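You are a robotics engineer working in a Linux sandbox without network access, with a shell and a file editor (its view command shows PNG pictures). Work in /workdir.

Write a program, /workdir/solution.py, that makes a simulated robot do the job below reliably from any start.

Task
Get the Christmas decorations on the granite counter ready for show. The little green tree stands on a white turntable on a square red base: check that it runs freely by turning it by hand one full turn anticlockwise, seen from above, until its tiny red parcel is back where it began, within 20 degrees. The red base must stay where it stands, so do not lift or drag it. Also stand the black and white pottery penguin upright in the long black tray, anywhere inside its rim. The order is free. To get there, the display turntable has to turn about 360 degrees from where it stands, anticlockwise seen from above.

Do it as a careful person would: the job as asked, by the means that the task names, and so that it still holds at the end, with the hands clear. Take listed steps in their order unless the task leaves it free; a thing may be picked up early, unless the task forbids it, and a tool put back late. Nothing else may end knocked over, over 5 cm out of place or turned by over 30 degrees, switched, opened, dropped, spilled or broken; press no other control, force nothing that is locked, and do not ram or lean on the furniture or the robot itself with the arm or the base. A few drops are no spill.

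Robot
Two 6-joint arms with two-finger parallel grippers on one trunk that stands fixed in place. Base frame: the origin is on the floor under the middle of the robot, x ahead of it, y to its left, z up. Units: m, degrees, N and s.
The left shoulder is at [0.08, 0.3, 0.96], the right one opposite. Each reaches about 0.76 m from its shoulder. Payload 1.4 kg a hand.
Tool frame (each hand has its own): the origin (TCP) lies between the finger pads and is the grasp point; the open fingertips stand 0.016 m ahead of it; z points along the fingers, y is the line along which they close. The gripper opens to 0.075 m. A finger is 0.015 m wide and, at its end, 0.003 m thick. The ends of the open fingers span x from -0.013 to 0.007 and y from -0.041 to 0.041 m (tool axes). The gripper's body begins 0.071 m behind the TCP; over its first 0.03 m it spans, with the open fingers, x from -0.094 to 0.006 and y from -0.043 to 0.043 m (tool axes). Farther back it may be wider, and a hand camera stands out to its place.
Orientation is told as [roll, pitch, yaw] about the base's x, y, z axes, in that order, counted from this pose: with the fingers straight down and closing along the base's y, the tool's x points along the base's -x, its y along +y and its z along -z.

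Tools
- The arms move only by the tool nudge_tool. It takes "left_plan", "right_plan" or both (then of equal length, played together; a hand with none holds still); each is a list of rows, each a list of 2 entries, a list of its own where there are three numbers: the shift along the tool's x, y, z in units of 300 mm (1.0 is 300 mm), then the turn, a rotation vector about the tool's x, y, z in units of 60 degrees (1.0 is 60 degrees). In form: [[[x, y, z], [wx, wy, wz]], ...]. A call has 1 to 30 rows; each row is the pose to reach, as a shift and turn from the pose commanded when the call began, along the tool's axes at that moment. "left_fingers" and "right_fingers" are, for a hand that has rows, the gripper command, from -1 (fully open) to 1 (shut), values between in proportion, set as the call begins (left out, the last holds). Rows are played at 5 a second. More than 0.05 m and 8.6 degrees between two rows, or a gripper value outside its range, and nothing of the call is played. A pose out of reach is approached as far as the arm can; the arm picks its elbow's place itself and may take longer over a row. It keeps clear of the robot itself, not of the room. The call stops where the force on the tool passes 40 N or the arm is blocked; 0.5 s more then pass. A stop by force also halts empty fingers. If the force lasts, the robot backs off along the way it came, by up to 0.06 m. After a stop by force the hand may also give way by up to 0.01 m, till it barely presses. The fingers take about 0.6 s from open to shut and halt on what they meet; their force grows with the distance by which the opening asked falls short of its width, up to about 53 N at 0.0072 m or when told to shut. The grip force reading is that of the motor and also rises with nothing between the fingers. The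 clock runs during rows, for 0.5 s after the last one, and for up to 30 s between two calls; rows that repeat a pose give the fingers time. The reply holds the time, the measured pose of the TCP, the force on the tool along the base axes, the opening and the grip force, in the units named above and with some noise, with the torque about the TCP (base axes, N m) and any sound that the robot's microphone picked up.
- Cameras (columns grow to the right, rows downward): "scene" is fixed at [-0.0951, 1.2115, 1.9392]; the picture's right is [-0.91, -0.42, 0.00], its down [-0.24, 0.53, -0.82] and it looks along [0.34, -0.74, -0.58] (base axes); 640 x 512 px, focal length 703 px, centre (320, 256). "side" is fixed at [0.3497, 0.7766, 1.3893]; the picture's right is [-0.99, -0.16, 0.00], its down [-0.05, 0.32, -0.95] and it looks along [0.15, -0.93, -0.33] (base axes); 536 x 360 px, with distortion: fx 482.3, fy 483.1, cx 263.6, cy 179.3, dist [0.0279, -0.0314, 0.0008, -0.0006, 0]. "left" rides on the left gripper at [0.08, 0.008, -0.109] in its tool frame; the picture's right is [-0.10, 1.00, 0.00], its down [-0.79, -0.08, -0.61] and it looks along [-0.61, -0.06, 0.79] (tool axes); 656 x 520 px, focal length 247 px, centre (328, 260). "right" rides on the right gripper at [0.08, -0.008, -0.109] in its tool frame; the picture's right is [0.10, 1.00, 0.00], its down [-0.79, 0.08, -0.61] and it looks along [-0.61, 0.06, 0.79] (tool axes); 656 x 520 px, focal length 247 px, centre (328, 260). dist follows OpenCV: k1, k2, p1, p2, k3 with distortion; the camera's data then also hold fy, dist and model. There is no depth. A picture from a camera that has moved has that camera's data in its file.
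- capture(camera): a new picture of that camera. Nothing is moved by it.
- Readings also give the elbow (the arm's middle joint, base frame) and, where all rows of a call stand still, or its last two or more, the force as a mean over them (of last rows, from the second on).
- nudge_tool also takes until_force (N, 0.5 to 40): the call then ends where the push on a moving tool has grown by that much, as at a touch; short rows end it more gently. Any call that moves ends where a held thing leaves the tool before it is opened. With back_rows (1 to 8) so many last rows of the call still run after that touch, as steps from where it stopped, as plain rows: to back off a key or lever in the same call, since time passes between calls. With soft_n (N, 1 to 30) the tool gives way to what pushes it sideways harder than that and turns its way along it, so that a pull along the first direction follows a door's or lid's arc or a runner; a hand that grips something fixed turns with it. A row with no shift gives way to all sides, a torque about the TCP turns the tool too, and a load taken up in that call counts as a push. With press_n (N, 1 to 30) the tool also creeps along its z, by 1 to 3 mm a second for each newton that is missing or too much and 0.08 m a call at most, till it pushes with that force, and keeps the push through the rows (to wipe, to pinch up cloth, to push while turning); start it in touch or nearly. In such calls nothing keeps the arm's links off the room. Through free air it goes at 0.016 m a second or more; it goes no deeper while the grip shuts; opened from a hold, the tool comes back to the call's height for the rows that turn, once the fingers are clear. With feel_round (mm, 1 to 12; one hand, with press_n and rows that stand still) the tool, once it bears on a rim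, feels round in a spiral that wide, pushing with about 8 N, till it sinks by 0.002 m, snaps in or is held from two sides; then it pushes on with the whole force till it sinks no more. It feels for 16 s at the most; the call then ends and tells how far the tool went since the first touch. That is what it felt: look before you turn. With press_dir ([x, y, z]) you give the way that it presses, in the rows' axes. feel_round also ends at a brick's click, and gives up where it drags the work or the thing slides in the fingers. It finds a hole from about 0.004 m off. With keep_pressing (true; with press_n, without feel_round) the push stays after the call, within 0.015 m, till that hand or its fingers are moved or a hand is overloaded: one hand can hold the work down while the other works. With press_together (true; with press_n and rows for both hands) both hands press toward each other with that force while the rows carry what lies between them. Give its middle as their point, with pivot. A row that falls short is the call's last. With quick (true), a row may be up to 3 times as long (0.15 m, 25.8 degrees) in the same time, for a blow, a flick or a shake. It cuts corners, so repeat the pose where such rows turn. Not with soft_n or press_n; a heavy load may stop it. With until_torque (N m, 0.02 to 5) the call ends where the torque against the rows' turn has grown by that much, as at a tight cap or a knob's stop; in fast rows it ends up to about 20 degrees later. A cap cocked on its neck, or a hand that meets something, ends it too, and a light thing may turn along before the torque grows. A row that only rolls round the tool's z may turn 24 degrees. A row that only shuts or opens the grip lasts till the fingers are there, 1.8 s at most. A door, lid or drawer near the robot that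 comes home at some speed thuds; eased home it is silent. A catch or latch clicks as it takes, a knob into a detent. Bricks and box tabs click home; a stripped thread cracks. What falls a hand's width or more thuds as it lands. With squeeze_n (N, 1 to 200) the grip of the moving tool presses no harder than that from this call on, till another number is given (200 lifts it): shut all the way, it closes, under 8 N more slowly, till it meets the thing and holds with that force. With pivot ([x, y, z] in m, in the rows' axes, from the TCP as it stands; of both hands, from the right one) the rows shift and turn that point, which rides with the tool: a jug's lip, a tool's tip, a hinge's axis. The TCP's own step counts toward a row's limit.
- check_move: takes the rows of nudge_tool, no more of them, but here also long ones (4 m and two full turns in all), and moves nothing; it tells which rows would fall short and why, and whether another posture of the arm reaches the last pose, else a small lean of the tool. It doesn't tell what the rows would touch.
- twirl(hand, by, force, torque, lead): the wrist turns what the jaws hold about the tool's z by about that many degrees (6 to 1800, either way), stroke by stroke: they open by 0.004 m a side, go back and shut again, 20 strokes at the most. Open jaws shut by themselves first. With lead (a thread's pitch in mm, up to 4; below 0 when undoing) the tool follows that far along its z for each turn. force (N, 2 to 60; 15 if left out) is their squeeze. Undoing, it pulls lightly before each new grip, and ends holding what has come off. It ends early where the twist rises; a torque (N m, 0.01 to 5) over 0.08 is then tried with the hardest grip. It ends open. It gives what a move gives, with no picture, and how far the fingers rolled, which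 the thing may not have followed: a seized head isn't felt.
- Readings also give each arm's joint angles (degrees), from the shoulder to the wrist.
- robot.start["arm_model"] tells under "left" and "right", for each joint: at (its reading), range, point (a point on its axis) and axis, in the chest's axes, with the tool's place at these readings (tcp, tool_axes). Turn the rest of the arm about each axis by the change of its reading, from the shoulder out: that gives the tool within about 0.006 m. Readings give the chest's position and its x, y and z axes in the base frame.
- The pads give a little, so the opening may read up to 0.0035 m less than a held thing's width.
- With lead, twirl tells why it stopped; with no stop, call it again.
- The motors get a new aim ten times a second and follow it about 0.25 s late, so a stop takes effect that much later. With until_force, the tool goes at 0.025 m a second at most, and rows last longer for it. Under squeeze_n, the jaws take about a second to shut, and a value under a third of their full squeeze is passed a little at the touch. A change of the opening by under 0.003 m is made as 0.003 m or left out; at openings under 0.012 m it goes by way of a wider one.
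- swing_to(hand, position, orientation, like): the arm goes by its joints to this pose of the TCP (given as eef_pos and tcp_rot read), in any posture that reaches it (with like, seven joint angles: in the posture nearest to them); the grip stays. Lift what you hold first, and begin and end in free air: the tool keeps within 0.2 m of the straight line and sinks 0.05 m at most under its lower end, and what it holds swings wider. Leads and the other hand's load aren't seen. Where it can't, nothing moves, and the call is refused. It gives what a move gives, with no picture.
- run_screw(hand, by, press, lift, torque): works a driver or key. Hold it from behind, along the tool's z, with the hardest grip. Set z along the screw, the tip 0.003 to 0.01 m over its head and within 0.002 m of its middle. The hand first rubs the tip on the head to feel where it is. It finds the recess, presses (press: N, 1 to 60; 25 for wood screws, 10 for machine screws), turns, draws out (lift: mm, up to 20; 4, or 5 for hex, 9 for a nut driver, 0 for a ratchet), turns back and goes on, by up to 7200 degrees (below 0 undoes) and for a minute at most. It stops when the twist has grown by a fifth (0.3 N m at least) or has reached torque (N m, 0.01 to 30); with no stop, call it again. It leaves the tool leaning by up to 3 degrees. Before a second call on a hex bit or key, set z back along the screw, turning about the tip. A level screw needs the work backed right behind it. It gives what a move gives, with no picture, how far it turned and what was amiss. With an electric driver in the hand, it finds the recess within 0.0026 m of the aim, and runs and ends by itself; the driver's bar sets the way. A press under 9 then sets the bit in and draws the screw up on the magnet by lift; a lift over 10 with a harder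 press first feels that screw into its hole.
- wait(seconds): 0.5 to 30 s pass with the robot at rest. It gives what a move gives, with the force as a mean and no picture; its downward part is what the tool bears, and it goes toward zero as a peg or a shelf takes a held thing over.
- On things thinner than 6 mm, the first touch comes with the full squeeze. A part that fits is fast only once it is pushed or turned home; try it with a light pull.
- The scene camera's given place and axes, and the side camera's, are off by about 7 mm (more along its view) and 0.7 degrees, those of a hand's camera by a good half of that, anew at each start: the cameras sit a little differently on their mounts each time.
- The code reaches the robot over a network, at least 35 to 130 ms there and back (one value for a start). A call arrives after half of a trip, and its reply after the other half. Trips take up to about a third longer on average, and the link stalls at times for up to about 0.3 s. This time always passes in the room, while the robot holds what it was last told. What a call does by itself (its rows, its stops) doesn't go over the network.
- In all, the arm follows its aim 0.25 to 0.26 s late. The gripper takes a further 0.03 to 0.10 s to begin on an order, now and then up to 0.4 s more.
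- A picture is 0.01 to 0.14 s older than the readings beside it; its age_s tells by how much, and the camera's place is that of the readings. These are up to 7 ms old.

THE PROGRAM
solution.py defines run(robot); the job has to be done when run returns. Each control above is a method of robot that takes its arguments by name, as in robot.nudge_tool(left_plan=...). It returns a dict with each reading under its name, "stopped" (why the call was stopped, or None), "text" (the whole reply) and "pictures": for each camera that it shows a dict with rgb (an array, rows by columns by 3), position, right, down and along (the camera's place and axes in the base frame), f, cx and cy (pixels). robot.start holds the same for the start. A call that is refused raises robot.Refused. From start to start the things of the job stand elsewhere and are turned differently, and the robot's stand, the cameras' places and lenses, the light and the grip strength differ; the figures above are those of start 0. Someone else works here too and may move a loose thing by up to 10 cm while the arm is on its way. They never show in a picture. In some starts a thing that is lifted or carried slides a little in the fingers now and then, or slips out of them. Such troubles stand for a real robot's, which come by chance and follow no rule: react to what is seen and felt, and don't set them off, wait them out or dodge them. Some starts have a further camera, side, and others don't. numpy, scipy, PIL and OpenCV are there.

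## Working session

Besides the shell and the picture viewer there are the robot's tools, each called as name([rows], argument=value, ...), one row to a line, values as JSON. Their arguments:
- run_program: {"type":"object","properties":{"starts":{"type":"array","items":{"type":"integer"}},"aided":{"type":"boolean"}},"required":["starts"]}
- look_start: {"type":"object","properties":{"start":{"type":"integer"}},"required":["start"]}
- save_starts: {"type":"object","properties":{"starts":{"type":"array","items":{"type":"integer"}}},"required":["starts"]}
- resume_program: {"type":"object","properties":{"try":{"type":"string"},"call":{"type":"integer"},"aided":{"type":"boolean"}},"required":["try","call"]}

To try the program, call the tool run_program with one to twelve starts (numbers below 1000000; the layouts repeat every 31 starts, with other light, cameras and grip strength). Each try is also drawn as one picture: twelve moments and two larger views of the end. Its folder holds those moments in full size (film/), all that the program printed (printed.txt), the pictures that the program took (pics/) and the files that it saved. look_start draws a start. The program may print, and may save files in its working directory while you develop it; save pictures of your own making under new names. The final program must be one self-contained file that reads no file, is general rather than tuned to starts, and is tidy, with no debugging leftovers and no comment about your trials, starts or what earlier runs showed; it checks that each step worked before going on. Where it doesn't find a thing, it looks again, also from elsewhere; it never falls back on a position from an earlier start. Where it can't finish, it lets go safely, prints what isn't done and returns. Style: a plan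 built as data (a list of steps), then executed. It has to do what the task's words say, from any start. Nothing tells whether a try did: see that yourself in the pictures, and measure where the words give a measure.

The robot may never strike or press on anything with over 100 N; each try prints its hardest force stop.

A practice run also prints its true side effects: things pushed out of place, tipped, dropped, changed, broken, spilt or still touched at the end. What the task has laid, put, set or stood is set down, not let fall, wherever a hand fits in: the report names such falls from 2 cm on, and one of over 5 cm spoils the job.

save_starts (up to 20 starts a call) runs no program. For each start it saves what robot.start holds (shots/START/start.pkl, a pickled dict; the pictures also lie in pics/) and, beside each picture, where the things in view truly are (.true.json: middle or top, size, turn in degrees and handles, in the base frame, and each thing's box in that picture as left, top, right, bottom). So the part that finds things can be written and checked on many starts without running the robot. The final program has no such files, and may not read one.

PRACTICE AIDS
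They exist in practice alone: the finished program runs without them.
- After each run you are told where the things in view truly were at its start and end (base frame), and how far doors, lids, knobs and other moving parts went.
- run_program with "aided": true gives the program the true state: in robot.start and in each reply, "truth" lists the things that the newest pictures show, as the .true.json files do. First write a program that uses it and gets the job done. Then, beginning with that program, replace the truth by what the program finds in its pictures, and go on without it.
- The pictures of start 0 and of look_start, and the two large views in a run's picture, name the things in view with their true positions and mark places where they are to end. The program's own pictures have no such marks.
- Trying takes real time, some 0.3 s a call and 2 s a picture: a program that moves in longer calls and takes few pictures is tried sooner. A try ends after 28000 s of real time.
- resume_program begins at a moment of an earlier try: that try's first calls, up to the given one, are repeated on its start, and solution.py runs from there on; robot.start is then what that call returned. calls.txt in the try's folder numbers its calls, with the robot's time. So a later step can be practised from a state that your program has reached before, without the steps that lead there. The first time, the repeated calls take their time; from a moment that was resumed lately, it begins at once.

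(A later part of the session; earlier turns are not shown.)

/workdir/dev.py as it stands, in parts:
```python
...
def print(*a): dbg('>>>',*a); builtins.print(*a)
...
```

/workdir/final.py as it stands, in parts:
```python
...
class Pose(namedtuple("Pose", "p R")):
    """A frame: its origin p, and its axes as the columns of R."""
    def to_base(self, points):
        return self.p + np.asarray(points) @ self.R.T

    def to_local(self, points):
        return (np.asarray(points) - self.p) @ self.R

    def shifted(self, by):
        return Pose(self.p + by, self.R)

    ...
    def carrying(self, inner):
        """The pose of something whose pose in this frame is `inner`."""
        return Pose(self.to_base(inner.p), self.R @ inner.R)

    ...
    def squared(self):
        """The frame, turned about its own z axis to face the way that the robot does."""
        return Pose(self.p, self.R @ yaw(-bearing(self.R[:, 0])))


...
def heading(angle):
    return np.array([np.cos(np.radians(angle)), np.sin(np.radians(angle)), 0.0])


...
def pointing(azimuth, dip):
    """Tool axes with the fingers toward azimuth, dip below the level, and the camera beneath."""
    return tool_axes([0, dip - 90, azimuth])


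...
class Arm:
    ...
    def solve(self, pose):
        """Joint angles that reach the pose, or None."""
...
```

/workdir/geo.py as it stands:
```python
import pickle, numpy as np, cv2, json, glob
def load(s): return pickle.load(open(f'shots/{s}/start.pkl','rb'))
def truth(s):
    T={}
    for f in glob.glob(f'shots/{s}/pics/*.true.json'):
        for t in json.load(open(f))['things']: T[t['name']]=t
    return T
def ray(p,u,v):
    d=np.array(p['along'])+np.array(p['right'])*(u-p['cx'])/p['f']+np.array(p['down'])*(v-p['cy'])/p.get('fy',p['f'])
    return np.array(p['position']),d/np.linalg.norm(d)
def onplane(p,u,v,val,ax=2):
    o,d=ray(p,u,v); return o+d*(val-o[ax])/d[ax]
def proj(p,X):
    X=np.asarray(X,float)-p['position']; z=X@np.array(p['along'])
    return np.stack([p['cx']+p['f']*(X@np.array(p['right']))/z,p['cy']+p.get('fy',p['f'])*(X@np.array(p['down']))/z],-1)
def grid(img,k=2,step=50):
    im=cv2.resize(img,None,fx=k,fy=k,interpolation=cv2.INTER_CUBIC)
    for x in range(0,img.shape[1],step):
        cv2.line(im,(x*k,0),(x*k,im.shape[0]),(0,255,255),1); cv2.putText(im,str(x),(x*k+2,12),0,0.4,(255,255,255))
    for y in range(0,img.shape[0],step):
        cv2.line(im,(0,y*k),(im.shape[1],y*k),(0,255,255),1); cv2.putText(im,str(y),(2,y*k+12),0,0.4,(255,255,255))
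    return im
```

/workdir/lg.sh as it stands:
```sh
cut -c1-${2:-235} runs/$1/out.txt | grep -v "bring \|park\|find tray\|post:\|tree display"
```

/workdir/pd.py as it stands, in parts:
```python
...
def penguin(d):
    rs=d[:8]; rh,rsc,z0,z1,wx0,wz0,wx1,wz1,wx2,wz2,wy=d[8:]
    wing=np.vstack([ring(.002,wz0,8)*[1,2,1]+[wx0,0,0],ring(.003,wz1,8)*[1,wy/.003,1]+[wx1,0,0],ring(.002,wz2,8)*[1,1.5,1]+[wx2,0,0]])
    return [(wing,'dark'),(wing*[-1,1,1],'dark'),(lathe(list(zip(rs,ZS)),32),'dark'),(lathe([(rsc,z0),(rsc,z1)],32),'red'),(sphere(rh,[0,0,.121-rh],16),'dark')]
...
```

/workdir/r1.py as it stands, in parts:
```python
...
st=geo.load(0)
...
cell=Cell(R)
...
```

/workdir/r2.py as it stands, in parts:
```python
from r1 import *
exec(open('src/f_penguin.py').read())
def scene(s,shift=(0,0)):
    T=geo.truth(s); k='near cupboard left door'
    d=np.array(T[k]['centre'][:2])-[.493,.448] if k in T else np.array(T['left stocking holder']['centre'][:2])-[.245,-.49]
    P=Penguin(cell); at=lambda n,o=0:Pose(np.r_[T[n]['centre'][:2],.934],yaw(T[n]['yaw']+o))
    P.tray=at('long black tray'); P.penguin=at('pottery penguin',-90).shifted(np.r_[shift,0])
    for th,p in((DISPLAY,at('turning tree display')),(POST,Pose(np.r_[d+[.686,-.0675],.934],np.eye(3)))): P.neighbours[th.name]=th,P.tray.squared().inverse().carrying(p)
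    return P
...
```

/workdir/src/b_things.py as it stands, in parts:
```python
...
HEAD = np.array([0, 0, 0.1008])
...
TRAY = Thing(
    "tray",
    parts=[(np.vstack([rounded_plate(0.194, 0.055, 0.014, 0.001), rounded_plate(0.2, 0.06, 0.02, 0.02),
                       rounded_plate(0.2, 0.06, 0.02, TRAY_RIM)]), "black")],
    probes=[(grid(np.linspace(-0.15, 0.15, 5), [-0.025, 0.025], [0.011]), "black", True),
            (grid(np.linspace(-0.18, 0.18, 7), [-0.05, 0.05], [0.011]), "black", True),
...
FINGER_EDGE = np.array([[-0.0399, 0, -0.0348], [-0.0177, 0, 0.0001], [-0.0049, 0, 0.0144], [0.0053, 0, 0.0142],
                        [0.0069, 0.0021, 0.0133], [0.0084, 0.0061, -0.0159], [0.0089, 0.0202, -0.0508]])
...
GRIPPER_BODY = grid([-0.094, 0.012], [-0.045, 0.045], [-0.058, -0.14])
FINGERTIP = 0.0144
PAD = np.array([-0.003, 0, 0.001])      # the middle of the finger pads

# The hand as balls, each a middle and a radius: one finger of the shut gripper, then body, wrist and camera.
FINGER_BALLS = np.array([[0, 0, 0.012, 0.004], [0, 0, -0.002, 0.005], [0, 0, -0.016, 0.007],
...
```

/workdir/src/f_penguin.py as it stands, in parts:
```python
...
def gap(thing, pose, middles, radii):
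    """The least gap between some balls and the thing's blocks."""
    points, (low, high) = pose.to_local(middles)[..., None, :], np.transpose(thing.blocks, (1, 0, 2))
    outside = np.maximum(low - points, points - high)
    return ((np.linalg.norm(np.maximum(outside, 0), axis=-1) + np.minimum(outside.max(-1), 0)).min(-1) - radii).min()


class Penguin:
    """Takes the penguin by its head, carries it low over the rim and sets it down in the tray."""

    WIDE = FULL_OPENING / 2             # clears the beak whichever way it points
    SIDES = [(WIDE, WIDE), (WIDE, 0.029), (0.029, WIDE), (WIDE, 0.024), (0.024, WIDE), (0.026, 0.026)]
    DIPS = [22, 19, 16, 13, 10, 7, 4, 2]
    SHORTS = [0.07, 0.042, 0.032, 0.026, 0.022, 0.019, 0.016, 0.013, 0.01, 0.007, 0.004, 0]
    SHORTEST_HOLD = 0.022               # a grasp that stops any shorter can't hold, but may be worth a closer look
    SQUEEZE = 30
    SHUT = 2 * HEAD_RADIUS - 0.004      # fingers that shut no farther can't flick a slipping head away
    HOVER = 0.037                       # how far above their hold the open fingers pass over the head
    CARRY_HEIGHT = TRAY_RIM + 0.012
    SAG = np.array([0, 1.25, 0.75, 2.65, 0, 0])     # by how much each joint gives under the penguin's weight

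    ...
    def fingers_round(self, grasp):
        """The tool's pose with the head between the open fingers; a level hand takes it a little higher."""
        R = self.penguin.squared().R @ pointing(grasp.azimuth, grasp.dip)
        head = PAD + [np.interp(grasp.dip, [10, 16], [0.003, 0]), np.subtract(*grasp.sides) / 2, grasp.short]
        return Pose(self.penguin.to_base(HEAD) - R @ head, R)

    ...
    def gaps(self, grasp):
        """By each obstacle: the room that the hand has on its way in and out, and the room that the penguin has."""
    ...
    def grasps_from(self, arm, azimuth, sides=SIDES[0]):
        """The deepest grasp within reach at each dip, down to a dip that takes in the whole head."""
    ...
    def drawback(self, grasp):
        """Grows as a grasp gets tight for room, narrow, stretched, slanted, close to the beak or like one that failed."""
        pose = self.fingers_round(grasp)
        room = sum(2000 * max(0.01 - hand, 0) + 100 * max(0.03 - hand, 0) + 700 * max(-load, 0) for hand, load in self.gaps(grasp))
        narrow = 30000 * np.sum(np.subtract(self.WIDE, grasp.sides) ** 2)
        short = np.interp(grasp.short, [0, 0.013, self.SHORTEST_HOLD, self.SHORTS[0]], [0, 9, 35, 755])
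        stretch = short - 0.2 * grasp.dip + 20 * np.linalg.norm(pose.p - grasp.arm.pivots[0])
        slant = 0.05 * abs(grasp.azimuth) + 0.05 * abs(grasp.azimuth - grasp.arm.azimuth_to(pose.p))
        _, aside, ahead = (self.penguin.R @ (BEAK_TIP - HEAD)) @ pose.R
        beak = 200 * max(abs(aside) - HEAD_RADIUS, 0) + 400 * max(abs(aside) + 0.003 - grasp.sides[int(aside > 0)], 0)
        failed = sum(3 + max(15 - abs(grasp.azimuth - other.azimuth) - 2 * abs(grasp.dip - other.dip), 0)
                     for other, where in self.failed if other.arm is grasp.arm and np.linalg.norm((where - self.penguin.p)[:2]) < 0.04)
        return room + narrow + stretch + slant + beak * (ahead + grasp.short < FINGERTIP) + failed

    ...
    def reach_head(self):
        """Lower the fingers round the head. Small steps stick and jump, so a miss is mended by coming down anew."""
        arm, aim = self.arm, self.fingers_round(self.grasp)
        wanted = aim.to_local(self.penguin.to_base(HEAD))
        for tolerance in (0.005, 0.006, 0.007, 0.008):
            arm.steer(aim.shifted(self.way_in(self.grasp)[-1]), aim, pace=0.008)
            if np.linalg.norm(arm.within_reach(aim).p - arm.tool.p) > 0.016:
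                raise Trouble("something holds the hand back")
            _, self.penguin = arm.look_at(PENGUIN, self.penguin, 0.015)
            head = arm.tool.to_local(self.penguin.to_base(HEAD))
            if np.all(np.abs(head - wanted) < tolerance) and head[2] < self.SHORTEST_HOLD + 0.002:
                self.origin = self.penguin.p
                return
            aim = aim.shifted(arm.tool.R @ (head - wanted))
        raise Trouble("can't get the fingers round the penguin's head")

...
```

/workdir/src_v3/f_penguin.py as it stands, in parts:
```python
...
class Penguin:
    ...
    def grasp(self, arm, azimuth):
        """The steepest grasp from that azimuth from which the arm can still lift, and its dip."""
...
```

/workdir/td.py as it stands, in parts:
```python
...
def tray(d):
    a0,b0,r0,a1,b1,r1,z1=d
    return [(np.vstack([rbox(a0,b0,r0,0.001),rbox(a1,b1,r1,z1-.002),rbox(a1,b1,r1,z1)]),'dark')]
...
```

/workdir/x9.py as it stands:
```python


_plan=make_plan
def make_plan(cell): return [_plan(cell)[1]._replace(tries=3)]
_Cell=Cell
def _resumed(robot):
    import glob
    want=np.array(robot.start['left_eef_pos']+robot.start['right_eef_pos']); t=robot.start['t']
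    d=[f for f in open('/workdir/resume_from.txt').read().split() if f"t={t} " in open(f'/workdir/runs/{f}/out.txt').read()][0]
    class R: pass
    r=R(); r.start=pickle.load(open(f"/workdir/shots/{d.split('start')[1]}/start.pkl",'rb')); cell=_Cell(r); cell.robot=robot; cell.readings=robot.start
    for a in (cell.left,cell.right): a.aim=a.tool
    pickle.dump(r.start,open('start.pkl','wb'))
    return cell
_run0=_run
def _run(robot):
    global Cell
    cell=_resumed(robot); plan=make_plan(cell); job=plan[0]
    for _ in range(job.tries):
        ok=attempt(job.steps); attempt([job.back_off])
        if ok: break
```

```bash
cd /workdir && cat r1.py | head -20; timeout 570 python r2.py
```

```text
from off import *
import geo
exec(open('src/d_arm.py').read())
st=geo.load(0)
class R: start=st
cell=Cell(R)
if __name__=='__main__':
    print(st['arm_model']['left']['range'])
    for arm in (cell.left,):
        for z in (1.0356,1.08):
          for dip in (0,5,10,15,20,26):
            row=[]
            for off_ in (0,10,20,30,40):
                r=.6
                while arm.reaches(Pose(np.array([.08+r,.3,z]),pointing(off_,dip))): r+=.002
                row.append(round(r-.002,3))
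            print(z,dip,row)
    for s in range(31):
        T=geo.truth(s); k='near cupboard left door'
        print(s,T[k]['centre'][:2] if k in T else None,T['left stocking holder']['centre'][:2] if 'left stocking holder' in T else None,end='; ')
0 [ 0.682 -0.059] post [ 0.004 -0.109] right az 6 dip 22 short 0 gaps [ 36. 113.  36.   8. 129.  53.] sides (0.0375, 0.0375) place 0.06 t 2.6
1 [ 0.648 -0.027] post [ 0.038 -0.041] left az -30 dip 22 short 0 gaps [ 26.  90.  37.   8. 136.  25.] sides (0.0375, 0.0375) place -0.07 t 1.8
2 [ 0.675 -0.042] post [ 0.011 -0.075] right az 0 dip 22 short 0 gaps [ 30. 125.  10.   8. 141.  27.] sides (0.0375, 0.0375) place -0.07 t 2.2
3 [0.669 0.001] post [ 0.017 -0.118] left az -24 dip 22 short 0 gaps [ 34. 112.  55.   8. 144.  79.] sides (0.0375, 0.0375) place -0.07 t 1.6
4 [0.675 0.027] post [ 0.011 -0.094] left az -24 dip 22 short 0 gaps [ 38.  74.  31.   8. 101.  54.] sides (0.0375, 0.0375) place -0.11 t 2.3
5 [ 0.683 -0.006] post [ 0.003 -0.062] left az -42 dip 19 short 0 gaps [ 16.  24.  10.   8. 101.  22.] sides (0.0375, 0.0375) place -0.11 t 2.4
6 [0.678 0.005] post [ 0.008 -0.073] left az -30 dip 22 short 0 gaps [ 36.  60.  12.   8. 101.  34.] sides (0.0375, 0.0375) place -0.11 t 2.2
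7 [ 0.727 -0.164] post [ 0.009 -0.054] right az -24 dip 16 short 0.007 gaps [ 26.  61.   9.   8. 101.  14.] sides (0.0375, 0.0375) place -0.11 t 2.0
8 [ 0.686 -0.092] post [ 0.    -0.076] right az 0 dip 22 short 0 gaps [ 39. 210.   9.   8. 229.  24.] sides (0.0375, 0.0375) place 0.05 t 2.2
9 [ 0.686 -0.08 ] post [ 0.    -0.188] right az 0 dip 22 short 0 gaps [ 37. 115. 111.   8. 129. 133.] sides (0.0375, 0.0375) place -0.08 t 2.7
10 [ 0.686 -0.007] post [ 0.    -0.061] left az -42 dip 19 short 0.004 gaps [ 20.  31.  10.   8. 115.  20.] sides (0.0375, 0.0375) place -0.11 t 2.6
11 [ 0.673 -0.154] post [ 0.013 -0.114] right az 0 dip 22 short 0 gaps [ 29. 106.  48.   8. 120.  63.] sides (0.0375, 0.0375) place -0.09 t 2.3
12 [ 0.685 -0.123] post [ 0.001 -0.145] right az 12 dip 22 short 0 gaps [ 39. 106.  60.   8. 120.  85.] sides (0.0375, 0.0375) place -0.07 t 2.6
13 [0.721 0.054] post [ 0.015 -0.172] left az -6 dip 16 short 0 gaps [ 11. 111. 101.   8. 142. 111.] sides (0.0375, 0.0375) place 0.11 t 3.1
14 [0.686 0.021] post [ 0.    -0.088] left az -18 dip 22 short 0 gaps [ 32. 128.  23.   8. 155.  45.] sides (0.0375, 0.0375) place 0.02 t 2.6
15 [ 0.678 -0.039] post [ 0.008 -0.078] right az 6 dip 22 short 0 gaps [ 33. 242.  12.   8. 261.  26.] sides (0.0375, 0.0375) place 0.06 t 2.7
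16 [0.668 0.09 ] post [ 0.018 -0.208] left az 0 dip 22 short 0 gaps [ 26.  69. 136.   8.  85. 151.] sides (0.0375, 0.0375) place -0.11 t 2.7
17 [ 0.648 -0.118] post [0.038 0.001] right az 0 dip 22 short 0 gaps [ 21. 173.  21.   8. 192.  18.] sides (0.0375, 0.0375) place -0.02 t 2.2
18 [ 0.68  -0.033] post [ 0.006 -0.084] right az 0 dip 22 short 0 gaps [ 33. 187.  19.   8. 206.  34.] sides (0.0375, 0.0375) place -0.00 t 2.6
19 [ 0.677 -0.034] post [ 0.009 -0.134] right az 0 dip 22 short 0 gaps [ 31. 129.  65.   8. 145.  81.] sides (0.0375, 0.0375) place -0.07 t 2.6
20 [ 0.689 -0.13 ] post [-0.003 -0.138] right az 12 dip 22 short 0 gaps [ 39. 126.  52.   8. 141.  77.] sides (0.0375, 0.0375) place -0.05 t 2.7
21 [ 0.729 -0.127] post [ 0.007 -0.091] right az -6 dip 16 short 0 gaps [ 24. 141.  25.   8. 163.  42.] sides (0.0375, 0.0375) place -0.05 t 2.5
22 [ 0.668 -0.05 ] post [ 0.018 -0.067] left az -30 dip 19 short 0 gaps [ 31.  90.  18.   8. 136.  35.] sides (0.0375, 0.0375) place -0.08 t 2.0
23 [ 0.688 -0.072] post [-0.002 -0.196] right az 18 dip 22 short 0 gaps [ 37.  94. 103.   8. 105. 129.] sides (0.0375, 0.0375) place -0.08 t 2.7
24 [ 0.708 -0.114] post [0.028 0.046] right az 18 dip 22 short 0 gaps [ 37. 186.  19.   8. 200.  23.] sides (0.0375, 0.0375) place 0.02 t 1.9
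25 [ 0.739 -0.152] post [-0.003 -0.066] right az 0 dip 19 short 0 gaps [ 31. 185.  12.   8. 205.  13.] sides (0.024, 0.0375) place -0.01 t 2.0
26 [ 0.738 -0.011] post [-0.002 -0.057] left az -24 dip 10 short 0.013 gaps [  9. 129.   8.   8. 173.  18.] sides (0.024, 0.0375) place -0.05 t 4.3
27 [0.655 0.019] post [ 0.031 -0.087] left az -24 dip 22 short 0 gaps [ 26.  75.  35.   8. 101.  53.] sides (0.0375, 0.0375) place -0.11 t 2.0
28 [0.676 0.068] post [ 0.01  -0.136] left az -18 dip 22 short 0 gaps [ 35.  67.  70.   8. 101.  86.] sides (0.0375, 0.0375) place -0.11 t 2.6
29 [ 0.648 -0.06 ] post [ 0.038 -0.008] right az 0 dip 22 short 0 gaps [ 21. 174.  18.   8. 193.  18.] sides (0.0375, 0.0375) place -0.02 t 2.0
30 [ 0.67  -0.129] post [0.016 0.062] right az 24 dip 22 short 0 gaps [ 35. 252.  11.   8. 270.  26.] sides (0.0375, 0.0375) place 0.10 t 2.1
5m [0.739 0.011] post [-0.053 -0.078] left az -24 dip 13 short 0.013 gaps [  4.  56.  18.   8. 101.  31.] sides (0.0375, 0.0375) place -0.11 t 4.2
21m [ 0.801 -0.11 ] post [-0.065 -0.108] right az 18 dip 2 short 0.013 gaps [-14. 169.  11.   8. 191.  26.] sides (0.029, 0.0375) place 0.01 t 3.4
30m [ 0.709 -0.215] post [-0.023  0.148] right az 0 dip 22 short 0 gaps [ 29. 300.  67.   8. 321.  87.] sides (0.0375, 0.0375) place 0.11 t 2.1
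26m [0.785 0.036] post [-0.049 -0.104] left az -30 dip 2 short 0.022 gaps [-11.  60.  56.   8. 110.  64.] sides (0.029, 0.0375) place -0.11 t 2.4
2m [ 0.746 -0.049] post [-0.06  -0.068] left az -30 dip 2 short 0.016 gaps [ -7.  20.  18.   8. 101.  22.] sides (0.029, 0.0375) place -0.11 t 3.3
7m [ 0.751 -0.069] post [-0.015 -0.149] right az 12 dip 13 short 0.004 gaps [15. 52. 60.  8. 69. 77.] sides (0.0375, 0.0375) place -0.11 t 2.9
16m [0.661 0.182] post [ 0.025 -0.3  ] left az 30 dip 22 short 0 gaps [ 31.  18. 160.   8.  12. 174.] sides (0.0375, 0.0375) place -0.11 t 2.0
6m [ 0.762 -0.008] post [-0.076 -0.06 ] left az -24 dip 2 short 0.013 gaps [  0.  60.  11.   8. 101.  18.] sides (0.024, 0.0375) place -0.11 t 2.6
57m [0.813 0.025] post [-0.077 -0.092] left az -12 dip 7 short 0.07 gaps [  1. 125.  40.   8. 155.  47.] sides (0.0375, 0.0375) place -0.06 t 2.6
```

resume_program(try="009_start2", call=60, aided=true)

```text
start 2: the program ran to its end; ended at 246 s after 39 calls; force stops 0; side effects: none; picture: runs/032_start2/film.png
truly, at the start (base frame, m): display turntable middle [0.55, 0.202, 1.014], turned to 0.0 degrees (shut 0.0, open 360.0); pottery penguin middle [0.675, -0.042, 0.994], turned -90.0 degrees; black tray top [0.55, -0.112, 0.938], turned -90.0 degrees; left stocking holder middle [0.245, -0.54, 0.893], turned -90.0 degrees; turning tree display middle [0.55, 0.203, 0.959], turned -90.0 degrees; long black tray middle [0.55, -0.112, 0.945], turned -90.0 degrees; tall cookie tin middle [0.6, 0.448, 1.048], turned -90.0 degrees; left christmas stocking middle [0.212, -0.538, 0.558], its own corners [[0.249, -0.442, 0.457], [0.196, -0.58, 0.342], [0.167, -0.652, 0.735], [0.212, -0.538, 0.821]], 20% lying open; cookie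 tin lid middle [0.6, 0.448, 1.155], turned -90.0 degrees; near cupboard left door middle [0.493, 0.398, 0.509], turned to 0.0 degrees (shut 0.0, open 88.0)
truly, at the end (base frame, m): display turntable middle [0.551, 0.202, 1.014], turned to 359.5 degrees (shut 0.0, open 360.0); pottery penguin middle [0.746, -0.049, 0.994], turned -90.0 degrees; black tray top [0.554, -0.11, 0.938], turned -91.0 degrees; turning tree display middle [0.551, 0.203, 0.959], turned -90.0 degrees; long black tray middle [0.554, -0.11, 0.945], turned -91.0 degrees; tall cookie tin middle [0.6, 0.448, 1.048], turned -90.0 degrees; left stocking holder middle [0.245, -0.54, 0.893], turned -90.0 degrees; cookie tin lid middle [0.6, 0.448, 1.155], turned -90.0 degrees; stocking loop middle [0.21, -0.541, 0.844], turned -91.0 degrees
truly, parts that move: display turntable turns from 0 (shut) to 360 (open) degrees: 0 at the start, 0 to 359.5 on the way, 359.5 at the end; near cupboard left door turns from 0 (shut) to 88 (open) degrees: 0 at the start, 0 to 0 on the way, 0 at the end
Approach: the penguin is no longer where it stood.
Reach head: something holds the hand back.
Reach head: something holds the hand back.
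```

```bash
cd /workdir && sh lg.sh 032_start2 215 | tail -32
```

```text
    find penguin: [ 0.681  -0.0509  0.9224] tilt 2 q 0.95 l 0.52 yaw -91 head in tool [  5.1  10.3 116.1] | true [0.675, -0.042, 0.994] -90.0 0
#8 t=131.9 approach r at [ 0.6332 -0.0473  1.0592] dip 24 az -1 lag [-2.2  0.8  5.2] [ 0.3 -0.6 -0.3] F [-6.2, -2.5, -2.4] w 0.0748 g 0.0 el 53.0 
    follow penguin: NONE | true [0.746, -0.049, 0.994] -90.0 0
    find penguin: [ 0.7531 -0.0601  0.9227] tilt 2 q 0.95 l 0.72 yaw -92 head in tool [-17.   -9.5 126.5] | true [0.746, -0.049, 0.994] -90.0 0
>>> Approach: the penguin is no longer where it stood.
#10 t=139.5 withdraw/let_go r at [ 0.5744 -0.0486  1.1147] dip 24 az -1 lag [ 3.5 -0.9 -6.1] [-0.3  0.5  0.1] F [5.1, 2.9, 3.0] w 0.0748 g 0.1 el 59.2 
    find penguin: [ 0.7582 -0.0723  0.904 ] tilt 3 q 0.88 l 0.91 yaw -90 head in tool [-158.    22.3  389.4] | true [0.746, -0.049, 0.994] -90.0 0
    GRASP right az -6 dip 2 short 0.007 gaps [ -8. 108.   7.   8. 133.  15.] sides (0.024, 0.0375) penguin [ 0.7573 -0.0727  0.9036] yaw 269 place [ 0.5535 -0.0507  0.9177] post [-0.069 -0.069  0.006]
    find penguin: [ 0.7566 -0.074   0.9097] tilt 3 q 0.88 l 0.95 yaw -92 head in tool [-154.4  -23.6  359. ] | true [0.746, -0.049, 0.994] -90.0 0
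    GRASP right az -6 dip 2 short 0.007 gaps [ -7. 108.   8.   8. 134.  15.] sides (0.024, 0.0375) penguin [ 0.7596 -0.073   0.9081] yaw 269 place [ 0.5545 -0.0508  0.9212] post [-0.07  -0.069  0.006]
#17 t=169.1 approach r at [ 0.6446 -0.0346  1.0743] dip 22 az -7 lag [-0.2 -0.4  3.5] [ 0.5 -0.4  0.2] F [5.7, 3.4, 2.7] w 0.0616 g 0.2 el 32.6 
    find penguin: [ 0.7523 -0.0566  0.9259] tilt 1 q 0.96 l 0.65 yaw -92 head in tool [  3.9  -6.5 120.2] | true [0.746, -0.049, 0.994] -90.0 0
#19 t=176.0 approach r at [ 0.6973 -0.0297  1.0606] dip 3 az -6 lag [-2.6  0.8 10.4] [ 0.6 -0.5  0.2] F [-2.1, -0.7, 2.2] w 0.0616 g 0.1 el 51.4 
    follow penguin: [ 0.7519 -0.0517  0.9225] tilt 1 q 0.91 l 0.45 yaw -92 head in tool [ 34.8 -14.1  61. ] | true [0.746, -0.049, 0.994] -90.0 0
#21 t=179.6 approach r at [ 0.7276 -0.037   1.0613] dip 3 az -6 lag [-2.2  0.6  7.1] [-0.1 -0.6 -0.1] F [-4.4, -1.9, -0.5] w 0.0616 g 0.0 el 32.1 
    follow penguin: [ 0.7537 -0.0488  0.9243] tilt 1 q 0.85 l 0.44 yaw -92 head in tool [34.5 -7.9 31.1] | true [0.746, -0.049, 0.994] -90.0 0
#23 t=183.3 reach_head r at [ 0.7415 -0.0387  1.0517] dip 1 az -6 lag [-2.8  0.7 28.3] [ 0.8 -1.8 -0.1] F [-4.2, -1.3, 4.1] w 0.0616 g 0.0 el 28.5 
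>>> Reach head: something holds the hand back.
#24 t=188.2 withdraw/let_go r at [ 0.6827 -0.0338  1.1045] dip 1 az -6 lag [ 3.9 -1.  -9.9] [-0.5  1.  -0.1] F [3.5, 1.5, 0.1] w 0.0616 g 0.0 el 53.6 
    find penguin: [ 0.7609 -0.0721  0.9028] tilt 3 q 0.87 l 0.90 yaw -90 head in tool [-162.5   22.8  387.6] | true [0.746, -0.049, 0.994] -90.0 0
    GRASP right az 0 dip 7 short 0.01 gaps [-11. 135.   1.   8. 155.  10.] sides (0.024, 0.0375) penguin [ 0.758  -0.0732  0.903 ] yaw 269 place [ 0.5576 -0.0726  0.9178] post [-0.069 -0.069  0.006]
    find penguin: [ 0.7601 -0.0725  0.9072] tilt 3 q 0.89 l 0.99 yaw -91 head in tool [-150.9  -10.1  361.1] | true [0.746, -0.049, 0.994] -90.0 0
    GRASP right az 6 dip 2 short 0 gaps [ -5. 142.  -4.   8. 168.   2.] sides (0.024, 0.0375) penguin [ 0.7593 -0.0729  0.9065] yaw 269 place [ 0.5566 -0.0935  0.9223] post [-0.07  -0.069  0.007]
#31 t=219.5 approach r at [ 0.6552 -0.0561  1.0714] dip 23 az 5 lag [-3.6  2.1  2.9] [0.2 0.4 0.3] F [-6.3, -2.9, -2.4] w 0.061 g 0.0 el 46.6 
    find penguin: [ 0.7526 -0.0578  0.9222] tilt 2 q 0.92 l 0.56 yaw -92 head in tool [  5.9  -8.2 110.9] | true [0.746, -0.049, 0.994] -90.0 0
#33 t=225.9 approach r at [ 0.7035 -0.0412  1.0575] dip 6 az 6 lag [-1.7  1.5 10.1] [ 0.4 -0.4  0.1] F [-0.5, -0.2, 1.9] w 0.061 g 0.0 el 58.0 
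    follow penguin: [ 0.7529 -0.0516  0.9217] tilt 1 q 0.94 l 0.41 yaw -92 head in tool [ 29.7 -14.1  53.8] | true [0.746, -0.049, 0.994] -90.0 0
#35 t=229.9 approach r at [ 0.7432 -0.0289  1.0584] dip 4 az 6 lag [-3.7  5.4  5.8] [ 0.2 -0.1  0.2] F [-5.2, -1.9, -1.0] w 0.061 g 0.1 el 30.5 
    follow penguin: [ 0.7538 -0.0483  0.9239] tilt 2 q 0.80 l 0.51 yaw -93 head in tool [ 33.2 -19.5  14.2] | true [0.746, -0.049, 0.994] -90.0 0
#37 t=234.4 reach_head r at [ 0.7487 -0.0271  1.049 ] dip 1 az 8 lag [-3.7 13.7 38.6] [ 1.5 -4.4  1.7] F [-3.4, 2.0, 3.7] w 0.061 g 0.1 el 37.2 
>>> Reach head: something holds the hand back.
#38 t=240.5 withdraw/let_go r at [ 0.6902 -0.0348  1.1022] dip 1 az 8 lag [ 4.  -1.2 -9.7] [-0.1  0.9  0.1] F [5.9, 3.5, 0.4] w 0.061 g 0.0 el 62.0 
```

```bash
cd /workdir && cat > r5.py <<'EOF'
from r2 import *
import sys
print(st['arm_model']['right']['range'])
def table(P,arms_az,sides):
    for arm,az in arms_az:
        for g in P.grasps_from(arm,az,sides):
            print(arm.side,az,'dip',g.dip,'short',g.short,(1000*np.array(P.gaps(g))).round().T.ravel(),'cost %.0f'%P.drawback(g))
P=scene(2,(.079,-.003)); P.tray=P.tray.shifted([.008,0,0])
table(P,[(cell.right,-6),(cell.right,0),(cell.left,-30),(cell.left,-24),(cell.left,-18)],(0.024,0.0375))
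EOF
python r5.py
```

```text
[[-148.0, 173.0], [-88.0, 118.0], [0.0, 0.0], [2.0, 175.0], [-88.0, 88.0], [2.0, 178.0], [-118.0, 118.0]]
right -6 dip 16 short 0.07 [ 40. 111.  27.   8. 123.  21.] cost 773
right -6 dip 13 short 0.07 [ 34. 110.  27.   8. 123.  21.] cost 774
right -6 dip 10 short 0.042 [  9. 103.  21.   8. 123.  21.] cost 360
right -6 dip 7 short 0.032 [ -7. 101.  17.   8. 123.  21.] cost 244
right -6 dip 4 short 0.019 [-17.  99.  13.   8. 123.  21.] cost 107
right -6 dip 2 short 0.013 [-22.  98.  12.   8. 123.  21.] cost 101
right 0 dip 19 short 0.07 [ 47. 137.  20.   8. 144.  17.] cost 773
right 0 dip 16 short 0.07 [ 39. 134.  20.   8. 144.  17.] cost 773
right 0 dip 13 short 0.042 [ 17. 131.  12.   8. 144.  17.] cost 356
right 0 dip 10 short 0.026 [  0. 128.   6.   8. 144.  17.] cost 148
right 0 dip 7 short 0.016 [ -9. 127.   5.   8. 144.  17.] cost 93
right 0 dip 4 short 0.007 [-17. 125.   5.   8. 144.  17.] cost 97
right 0 dip 2 short 0.004 [-15. 125.   5.   8. 144.  17.] cost 91
left -30 dip 16 short 0.07 [ 27.  19.  53.   8. 101.  26.] cost 775
left -30 dip 13 short 0.07 [ 18.  12.  53.   8. 101.  26.] cost 777
left -30 dip 10 short 0.07 [ 10.   6.  53.   8. 101.  26.] cost 786
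left -30 dip 7 short 0.042 [ -6.   5.  40.   8. 101.  26.] cost 404
left -30 dip 4 short 0.026 [-15.  10.  32.   8. 101.  26.] cost 172
left -30 dip 2 short 0.022 [-11.   9.  30.   8. 101.  26.] cost 107
left -24 dip 16 short 0.07 [ 34.  35.  46.   8. 101.  26.] cost 773
left -24 dip 13 short 0.07 [ 27.  29.  47.   8. 101.  26.] cost 774
left -24 dip 10 short 0.07 [ 19.  24.  47.   8. 101.  26.] cost 776
left -24 dip 7 short 0.042 [ -6.  27.  36.   8. 101.  26.] cost 392
left -24 dip 4 short 0.026 [-16.  33.  29.   8. 101.  26.] cost 173
left -24 dip 2 short 0.022 [-18.  35.  28.   8. 101.  26.] cost 118
left -18 dip 16 short 0.07 [ 41.  57.  40.   8. 101.  26.] cost 773
left -18 dip 13 short 0.07 [ 32.  53.  40.   8. 101.  26.] cost 774
left -18 dip 10 short 0.07 [ 25.  50.  40.   8. 101.  26.] cost 775
left -18 dip 7 short 0.042 [ -5.  53.  32.   8. 101.  26.] cost 389
left -18 dip 4 short 0.032 [-16.  56.  29.   8. 101.  26.] cost 262
left -18 dip 2 short 0.022 [-21.  59.  26.   8. 101.  26.] cost 125
```

View /workdir/runs/032_start2/film.png

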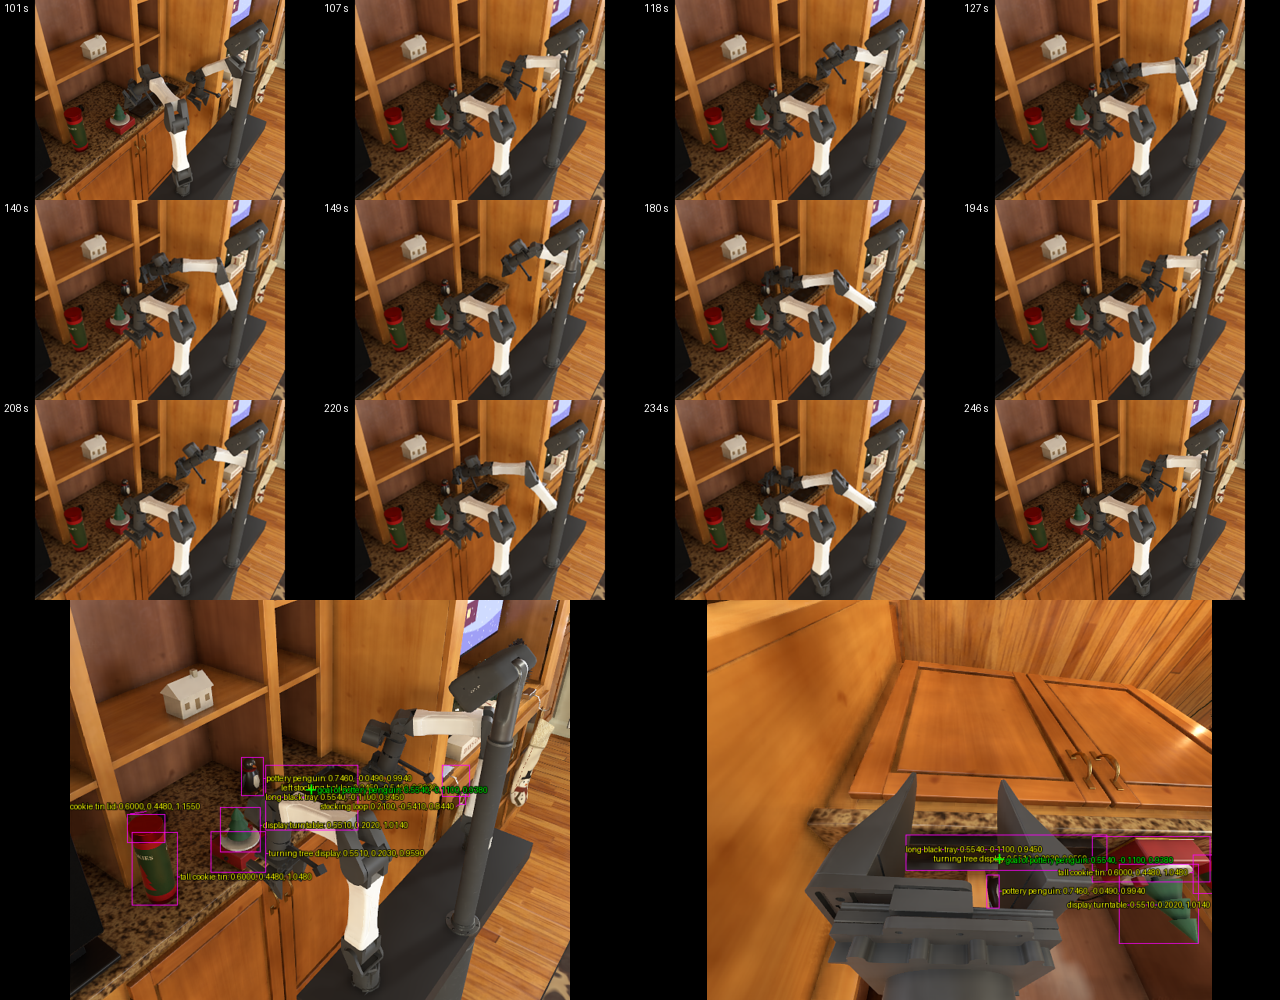

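```bash
cd /workdir && python r1.py | head -14; python - <<'EOF'
import sys; sys.path.insert(0,'/workdir')
from r1 import *
a=cell.left
print(a.pivots.round(3)); print(a.axes.round(2)); print(a.rest_tool.p, a.rest_joints)
for dip in (0,2,5,10,15):
    for r in (.70,.72,.73,.74,.75,.76):
        j=a.solve(Pose(np.array([.08+r,.3,1.0356]),pointing(0,dip)))
        print(dip,r,None if j is None else j.round(0))
EOF
```

```text
[[-148.0, 173.0], [-88.0, 118.0], [0.0, 0.0], [2.0, 175.0], [-88.0, 88.0], [2.0, 178.0], [-118.0, 118.0]]
1.0356 0 [0.736, 0.734, 0.724, 0.708, 0.688]
1.0356 5 [0.726, 0.724, 0.714, 0.698, 0.678]
1.0356 10 [0.714, 0.71, 0.702, 0.686, 0.664]
1.0356 15 [0.698, 0.696, 0.686, 0.67, 0.648]
1.0356 20 [0.682, 0.678, 0.668, 0.652, 0.63]
1.0356 26 [0.658, 0.654, 0.646, 0.63, 0.608]
1.08 0 [0.724, 0.72, 0.71, 0.696, 0.674]
1.08 5 [0.712, 0.708, 0.698, 0.684, 0.662]
1.08 10 [0.696, 0.694, 0.684, 0.668, 0.646]
1.08 15 [0.68, 0.676, 0.666, 0.65, 0.628]
1.08 20 [0.66, 0.656, 0.648, 0.63, 0.608]
1.08 26 [0.634, 0.63, 0.622, 0.604, 0.598]
0 [0.493, 0.348] [0.245, -0.59]; 1 [0.493, 0.448] [0.245, -0.49]; 2 [0.493, 0.398] [0.245, -0.54]; 3 [0.493, 0.398] None; 4 [0.493, 0.448] [0.245, -0.49]; 5 [0.493, 0.448] [0.245, -0.49]; 6 None [0.245, -0.49]; 7 [0.543, 0.298] [0.295, -0.64]; 8 [0.493, 0.348] [0.245, -0.59]; 9 [0.493, 0.248] [0.245, -0.69]; 10 [0.493, 0.448] [0.245, -0.49]; 11 [0.493, 0.248] [0.245, -0.69]; 12 [0.493, 0.248] [0.245, -0.69]; 13 [0.543, 0.398] [0.295, -0.54]; 14 None [0.245, -0.49]; 15 [0.493, 0.398] [0.245, -0.54]; 16 [0.493, 0.398] [0.245, -0.54]; 17 [0.493, 0.398] [0.245, -0.54]; 18 [0.493, 0.398] [0.245, -0.54]; 19 [0.493, 0.348] [0.245, -0.59]; 20 [0.493, 0.248] [0.245, -0.69]; 21 [0.543, 0.298] None; 22 [0.493, 0.398] [0.245, -0.54]; 23 [0.493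, 0.248] [0.245, -0.69]; 24 [0.543, 0.448] [0.295, -0.49]; 25 [0.543, 0.298] [0.295, -0.64]; 26 [0.543, 0.448] [0.295, -0.49]; 27 [0.493, 0.448] [0.245, -0.49]; 28 [0.493, 0.448] None; 29 [0.493, 0.448] [0.245, -0.49]; 30 [0.493, 0.448] [0.245, -0.49]; [[0.06  0.3   0.919]
 [0.08  0.3   0.96 ]
 [0.116 0.3   1.222]
 [0.349 0.299 1.126]
 [0.389 0.299 1.052]
 [0.35  0.299 1.017]]
[[ 0.    0.   -1.  ]
 [ 0.    1.    0.  ]
 [ 0.    1.    0.  ]
 [ 0.    1.    0.  ]
 [ 1.   -0.    0.  ]
 [-0.    0.01  1.  ]]
[0.3064 0.2983 0.8854] [  0.21   7.79 118.28  53.66  89.7   -0.28]
0 0.7 [ -0.  53.  60. -23.  90.  -0.]
0 0.72 [ -0.  59.  48. -17.  90.  -0.]
0 0.73 [ -0.  64.  39. -13.  90.  -0.]
0 0.74 [-0. 71. 25. -6. 90. -0.]
0 0.75 None
0 0.76 None
2 0.7 [ -0.  53.  58. -19.  90.  -0.]
2 0.72 [ -0.  60.  45. -13.  90.  -0.]
2 0.73 [-0. 65. 35. -8. 90. -0.]
2 0.74 None
2 0.75 None
2 0.76 None
5 0.7 [ -0.  54.  54. -13.  90.  -0.]
5 0.72 [-0. 62. 39. -5. 90. -0.]
5 0.73 [-0. 69. 25.  1. 90. -0.]
5 0.74 None
5 0.75 None
5 0.76 None
10 0.7 [-0. 56. 45. -1. 90. -0.]
10 0.72 [-0. 70. 17. 13. 90. -0.]
10 0.73 None
10 0.74 None
10 0.75 None
10 0.76 None
15 0.7 [-0. 62. 29. 14. 90. -0.]
15 0.72 None
15 0.73 None
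15 0.74 None
15 0.75 None
15 0.76 None
```

```bash
cd /workdir && nproc && cat > r6.py <<'EOF'
import os; os.environ['OMP_NUM_THREADS']='1'; os.environ['OPENBLAS_NUM_THREADS']='1'
from r2 import *
import sys, multiprocessing as mp
HIGH=[0.003]
def fingers_round(self, grasp):
    R = self.penguin.squared().R @ pointing(grasp.azimuth, grasp.dip)
    head = PAD + [np.interp(grasp.dip, [7, 10, 16], [HIGH[0], 0.003, 0]), np.subtract(*grasp.sides) / 2, grasp.short]
    return Pose(self.penguin.to_base(HEAD) - R @ head, R)
Penguin.fingers_round=fingers_round
def feasible(P,tray=True):
    best=None
    for arm in (cell.left,cell.right):
        for az in range(-42,43,6):
            for w in P.grasps_from(arm,az):
                if w.short>0.022: continue
                for sd in P.SIDES:
                    g=w._replace(sides=sd); G=np.array(P.gaps(g))
                    if (not tray or G[0,0]>-0.003) and G[1:,0].min()>0.003:
                        if best is None or g.short<best: best=g.short
                        if best<=0.01: return best
    return best
def job(a):
    s,k=a; rng=np.random.default_rng(s*100+k)
    while True:
        sh=rng.uniform(.06,.1)*heading(rng.uniform(0,360))[:2]; P=scene(s,sh)
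        c=P.penguin.p+[0,0,.035]
        obs=[(TRAY,P.tray)]+[(t,P.tray.squared().carrying(p)) for t,p in P.neighbours.values()]
        g=[gap(t,p,np.array([P.penguin.p+[0,0,.015]]),0.0) if t is not TRAY else abs(P.tray.to_local(P.penguin.p)[1])-.06 for t,p in obs]
        if min(g)>0.04 and P.penguin.p[0]>.6: break
    true=P.penguin.p.copy()
    P.penguin=P.penguin.shifted([.007,0,-.006]); P.tray=P.tray.shifted([.007,0,-.006])
    out=[]
    HIGH[0]=0.003; Penguin.DIPS=[22,19,16,13,10,7,4,2]; out.append(feasible(P))
    if out[0] is None or out[0]>0.013:
        HIGH[0]=0.008; Penguin.DIPS=[22,19,16,13,10,7,4,0]; out+= [feasible(P),feasible(P,False)]
    return s,true[:2].round(3),out
if __name__=='__main__':
    with mp.Pool() as p: R=p.map(job,[(s,k) for s in range(31) for k in range(6)],chunksize=1)
    for r in R:
        if len(r[2])>1: print(*r)
    n=len(R); print(n,'now',sum(r[2][0] is None for r in R),'high',sum(len(r[2])>1 and r[2][1] is None and r[2][0] is None for r in R),'tray moved',sum(len(r[2])>1 and r[2][2] is None and r[2][0] is None for r in R))
EOF
timeout 570 python r6.py
```

```text
2
0 [ 0.769 -0.011] [0.016, 0.013, 0.013]
2 [ 0.741 -0.041] [0.016, 0.01, 0.01]
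3 [ 0.735 -0.048] [0.016, 0.01, 0.01]
6 [0.771 0.007] [0.022, 0.019, 0.019]
7 [ 0.796 -0.126] [None, None, 0.007]
10 [0.77  0.001] [0.022, 0.019, 0.019]
13 [0.801 0.108] [0.019, 0.016, 0.016]
13 [0.758 0.005] [0.022, 0.019, 0.01]
13 [0.782 0.023] [None, None, 0.022]
13 [ 0.788 -0.02 ] [None, None, None]
15 [ 0.744 -0.046] [0.016, 0.016, 0.01]
15 [ 0.766 -0.004] [0.019, 0.016, 0.016]
15 [ 0.768 -0.029] [None, 0.016, 0.016]
21 [ 0.797 -0.15 ] [None, None, 0.013]
21 [ 0.801 -0.086] [None, None, 0.022]
21 [ 0.794 -0.115] [None, None, 0.007]
21 [ 0.799 -0.114] [None, None, 0.013]
21 [ 0.793 -0.069] [None, None, 0.019]
21 [ 0.792 -0.053] [None, None, 0.022]
24 [ 0.806 -0.134] [0.016, 0.013, 0.013]
25 [ 0.827 -0.124] [None, None, None]
25 [ 0.821 -0.107] [None, None, None]
25 [ 0.787 -0.082] [None, None, 0.01]
25 [ 0.784 -0.103] [0.022, 0.022, 0.007]
25 [ 0.8   -0.144] [None, None, 0.01]
26 [0.787 0.024] [None, None, None]
26 [0.788 0.044] [None, None, 0.022]
26 [0.815 0.003] [None, None, None]
26 [0.802 0.018] [None, None, None]
186 now 18 high 17 tray moved 6
```

```bash
cd /workdir && python - <<'EOF'
p='src/f_penguin.py'; s=open(p).read()
s=s.replace("DIPS = [22, 19, 16, 13, 10, 7, 4, 2]","DIPS = [22, 19, 16, 13, 10, 7, 4, 1]")
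s=s.replace("np.interp(grasp.dip, [10, 16], [0.003, 0])","np.interp(grasp.dip, [7, 16], [0.007, 0])")
s=s.replace("""            if np.all(np.abs(head - wanted) < tolerance) and head[2] < self.SHORTEST_HOLD + 0.002:
""","""            off_pads = np.linalg.norm(np.maximum(head - PAD_CORNER, 0)[::2])
            if np.all(np.abs(head - wanted) < tolerance) and off_pads < 0.0095:
""")
s=s.replace("(ahead + grasp.short < FINGERTIP)","(ahead + grasp.short < PAD_CORNER[2])")
open(p,'w').write(s)
p='src/b_things.py'; s=open(p).read()
s=s.replace("""FINGERTIP = 0.0144
PAD = np.array([-0.003, 0, 0.001])      # the middle of the finger pads
""","""PAD = np.array([-0.003, 0, 0.001])      # the middle of the finger pads
PAD_CORNER = FINGER_EDGE[3]             # their foremost corner on the camera's side
""")
open(p,'w').write(s)
EOF
grep -n FINGERTIP src/*; sh mk.sh x9.py
```

```text
(no output)
```

resume_program(try="009_start2", call=60, aided=true)

```text
start 2: the program ran to its end; ended at 256 s after 41 calls; force stops 0; side effects: none; picture: runs/033_start2/film.png
truly, at the start (base frame, m): display turntable middle [0.55, 0.202, 1.014], turned to 0.0 degrees (shut 0.0, open 360.0); pottery penguin middle [0.675, -0.042, 0.994], turned -90.0 degrees; black tray top [0.55, -0.112, 0.938], turned -90.0 degrees; left stocking holder middle [0.245, -0.54, 0.893], turned -90.0 degrees; turning tree display middle [0.55, 0.203, 0.959], turned -90.0 degrees; long black tray middle [0.55, -0.112, 0.945], turned -90.0 degrees; tall cookie tin middle [0.6, 0.448, 1.048], turned -90.0 degrees; left christmas stocking middle [0.212, -0.538, 0.558], its own corners [[0.249, -0.442, 0.457], [0.196, -0.58, 0.342], [0.167, -0.652, 0.735], [0.212, -0.538, 0.821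]], 20% lying open; cookie tin lid middle [0.6, 0.448, 1.155], turned -90.0 degrees; near cupboard left door middle [0.493, 0.398, 0.509], turned to 0.0 degrees (shut 0.0, open 88.0)
truly, at the end (base frame, m): display turntable middle [0.551, 0.202, 1.014], turned to 359.5 degrees (shut 0.0, open 360.0); pottery penguin middle [0.746, -0.049, 0.994], turned -89.0 degrees; black tray top [0.556, -0.109, 0.938], turned -91.0 degrees; turning tree display middle [0.551, 0.203, 0.959], turned -90.0 degrees; long black tray middle [0.556, -0.109, 0.945], turned -91.0 degrees; tall cookie tin middle [0.6, 0.448, 1.048], turned -90.0 degrees; left stocking holder middle [0.245, -0.54, 0.893], turned -90.0 degrees; cookie tin lid middle [0.6, 0.448, 1.155], turned -90.0 degrees; stocking loop middle [0.21, -0.541, 0.844], turned -91.0 degrees
truly, parts that move: display turntable turns from 0 (shut) to 360 (open) degrees: 0 at the start, 0 to 359.5 on the way, 359.5 at the end; near cupboard left door turns from 0 (shut) to 88 (open) degrees: 0 at the start, 0 to 0 on the way, 0 at the end
Approach: the penguin is no longer where it stood.
Reach head: something holds the hand back.
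Reach head: something holds the hand back.
```

resume_program(try="009_start26", call=54, aided=true)

```text
start 26: the program ran to its end; ended at 258 s after 41 calls; force stops 0; side effects: none; picture: runs/034_start26/film.png
truly, at the start (base frame, m): display turntable middle [0.6, 0.331, 1.014], turned to 0.0 degrees (shut 0.0, open 360.0); pottery penguin middle [0.738, -0.011, 0.994], turned -157.0 degrees; black tray top [0.59, 0.008, 0.938], turned -89.0 degrees; turning tree display middle [0.6, 0.332, 0.959], turned -90.0 degrees; turning display switch middle [0.595, 0.395, 0.958], slid to 0.0 (shut 0.0, open 0.01); left stocking holder middle [0.295, -0.49, 0.893], turned -90.0 degrees; stocking loop middle [0.26, -0.491, 0.844], turned -91.0 degrees; long black tray middle [0.59, 0.008, 0.945], turned -89.0 degrees; tall cookie tin middle [0.65, 0.577, 1.048], turned -90.0 degrees; left christmas stocking middle [0.262, -0.488, 0.558], its own corners [[0.299, -0.392, 0.457], [0.246, -0.53, 0.342], [0.217, -0.602, 0.735], [0.262, -0.488, 0.821]], 20% lying open; near cupboard left door middle [0.543, 0.448, 0.509], turned to 0.0 degrees (shut 0.0, open 88.0); near cupboard right door middle [0.543, -0.07, 0.509], turned to 0.0 degrees (shut 0.0, open 88.0)
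truly, at the end (base frame, m): display turntable middle [0.599, 0.329, 1.014], turned to 359.1 degrees (shut 0.0, open 360.0); pottery penguin middle [0.785, 0.036, 0.994], turned -151.0 degrees; black tray top [0.59, 0.008, 0.938], turned -89.0 degrees; left stocking holder middle [0.295, -0.49, 0.893], turned -90.0 degrees; turning tree display middle [0.598, 0.33, 0.959], turned -91.0 degrees; turning display switch middle [0.594, 0.393, 0.958], slid to 0.0 (shut 0.0, open 0.01); stocking loop middle [0.26, -0.491, 0.844], turned -91.0 degrees; long black tray middle [0.59, 0.008, 0.945], turned -89.0 degrees
truly, parts that move: display turntable turns from 0 (shut) to 360 (open) degrees: 0 at the start, 0 to 359.1 on the way, 359.1 at the end; turning display switch slides from 0 (shut) to 10 (open) mm: 0 at the start, 0 to 0 on the way, 0 at the end; near cupboard left door turns from 0 (shut) to 88 (open) degrees: 0 at the start, 0 to 0 on the way, 0 at the end; near cupboard right door turns from 0 (shut) to 88 (open) degrees: 0 at the start, 0 to 0 on the way, 0 at the end
Approach: the penguin is no longer where it stood.
Approach: the penguin is out of the left arm's reach.
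Approach: the penguin is out of the left arm's reach.
```

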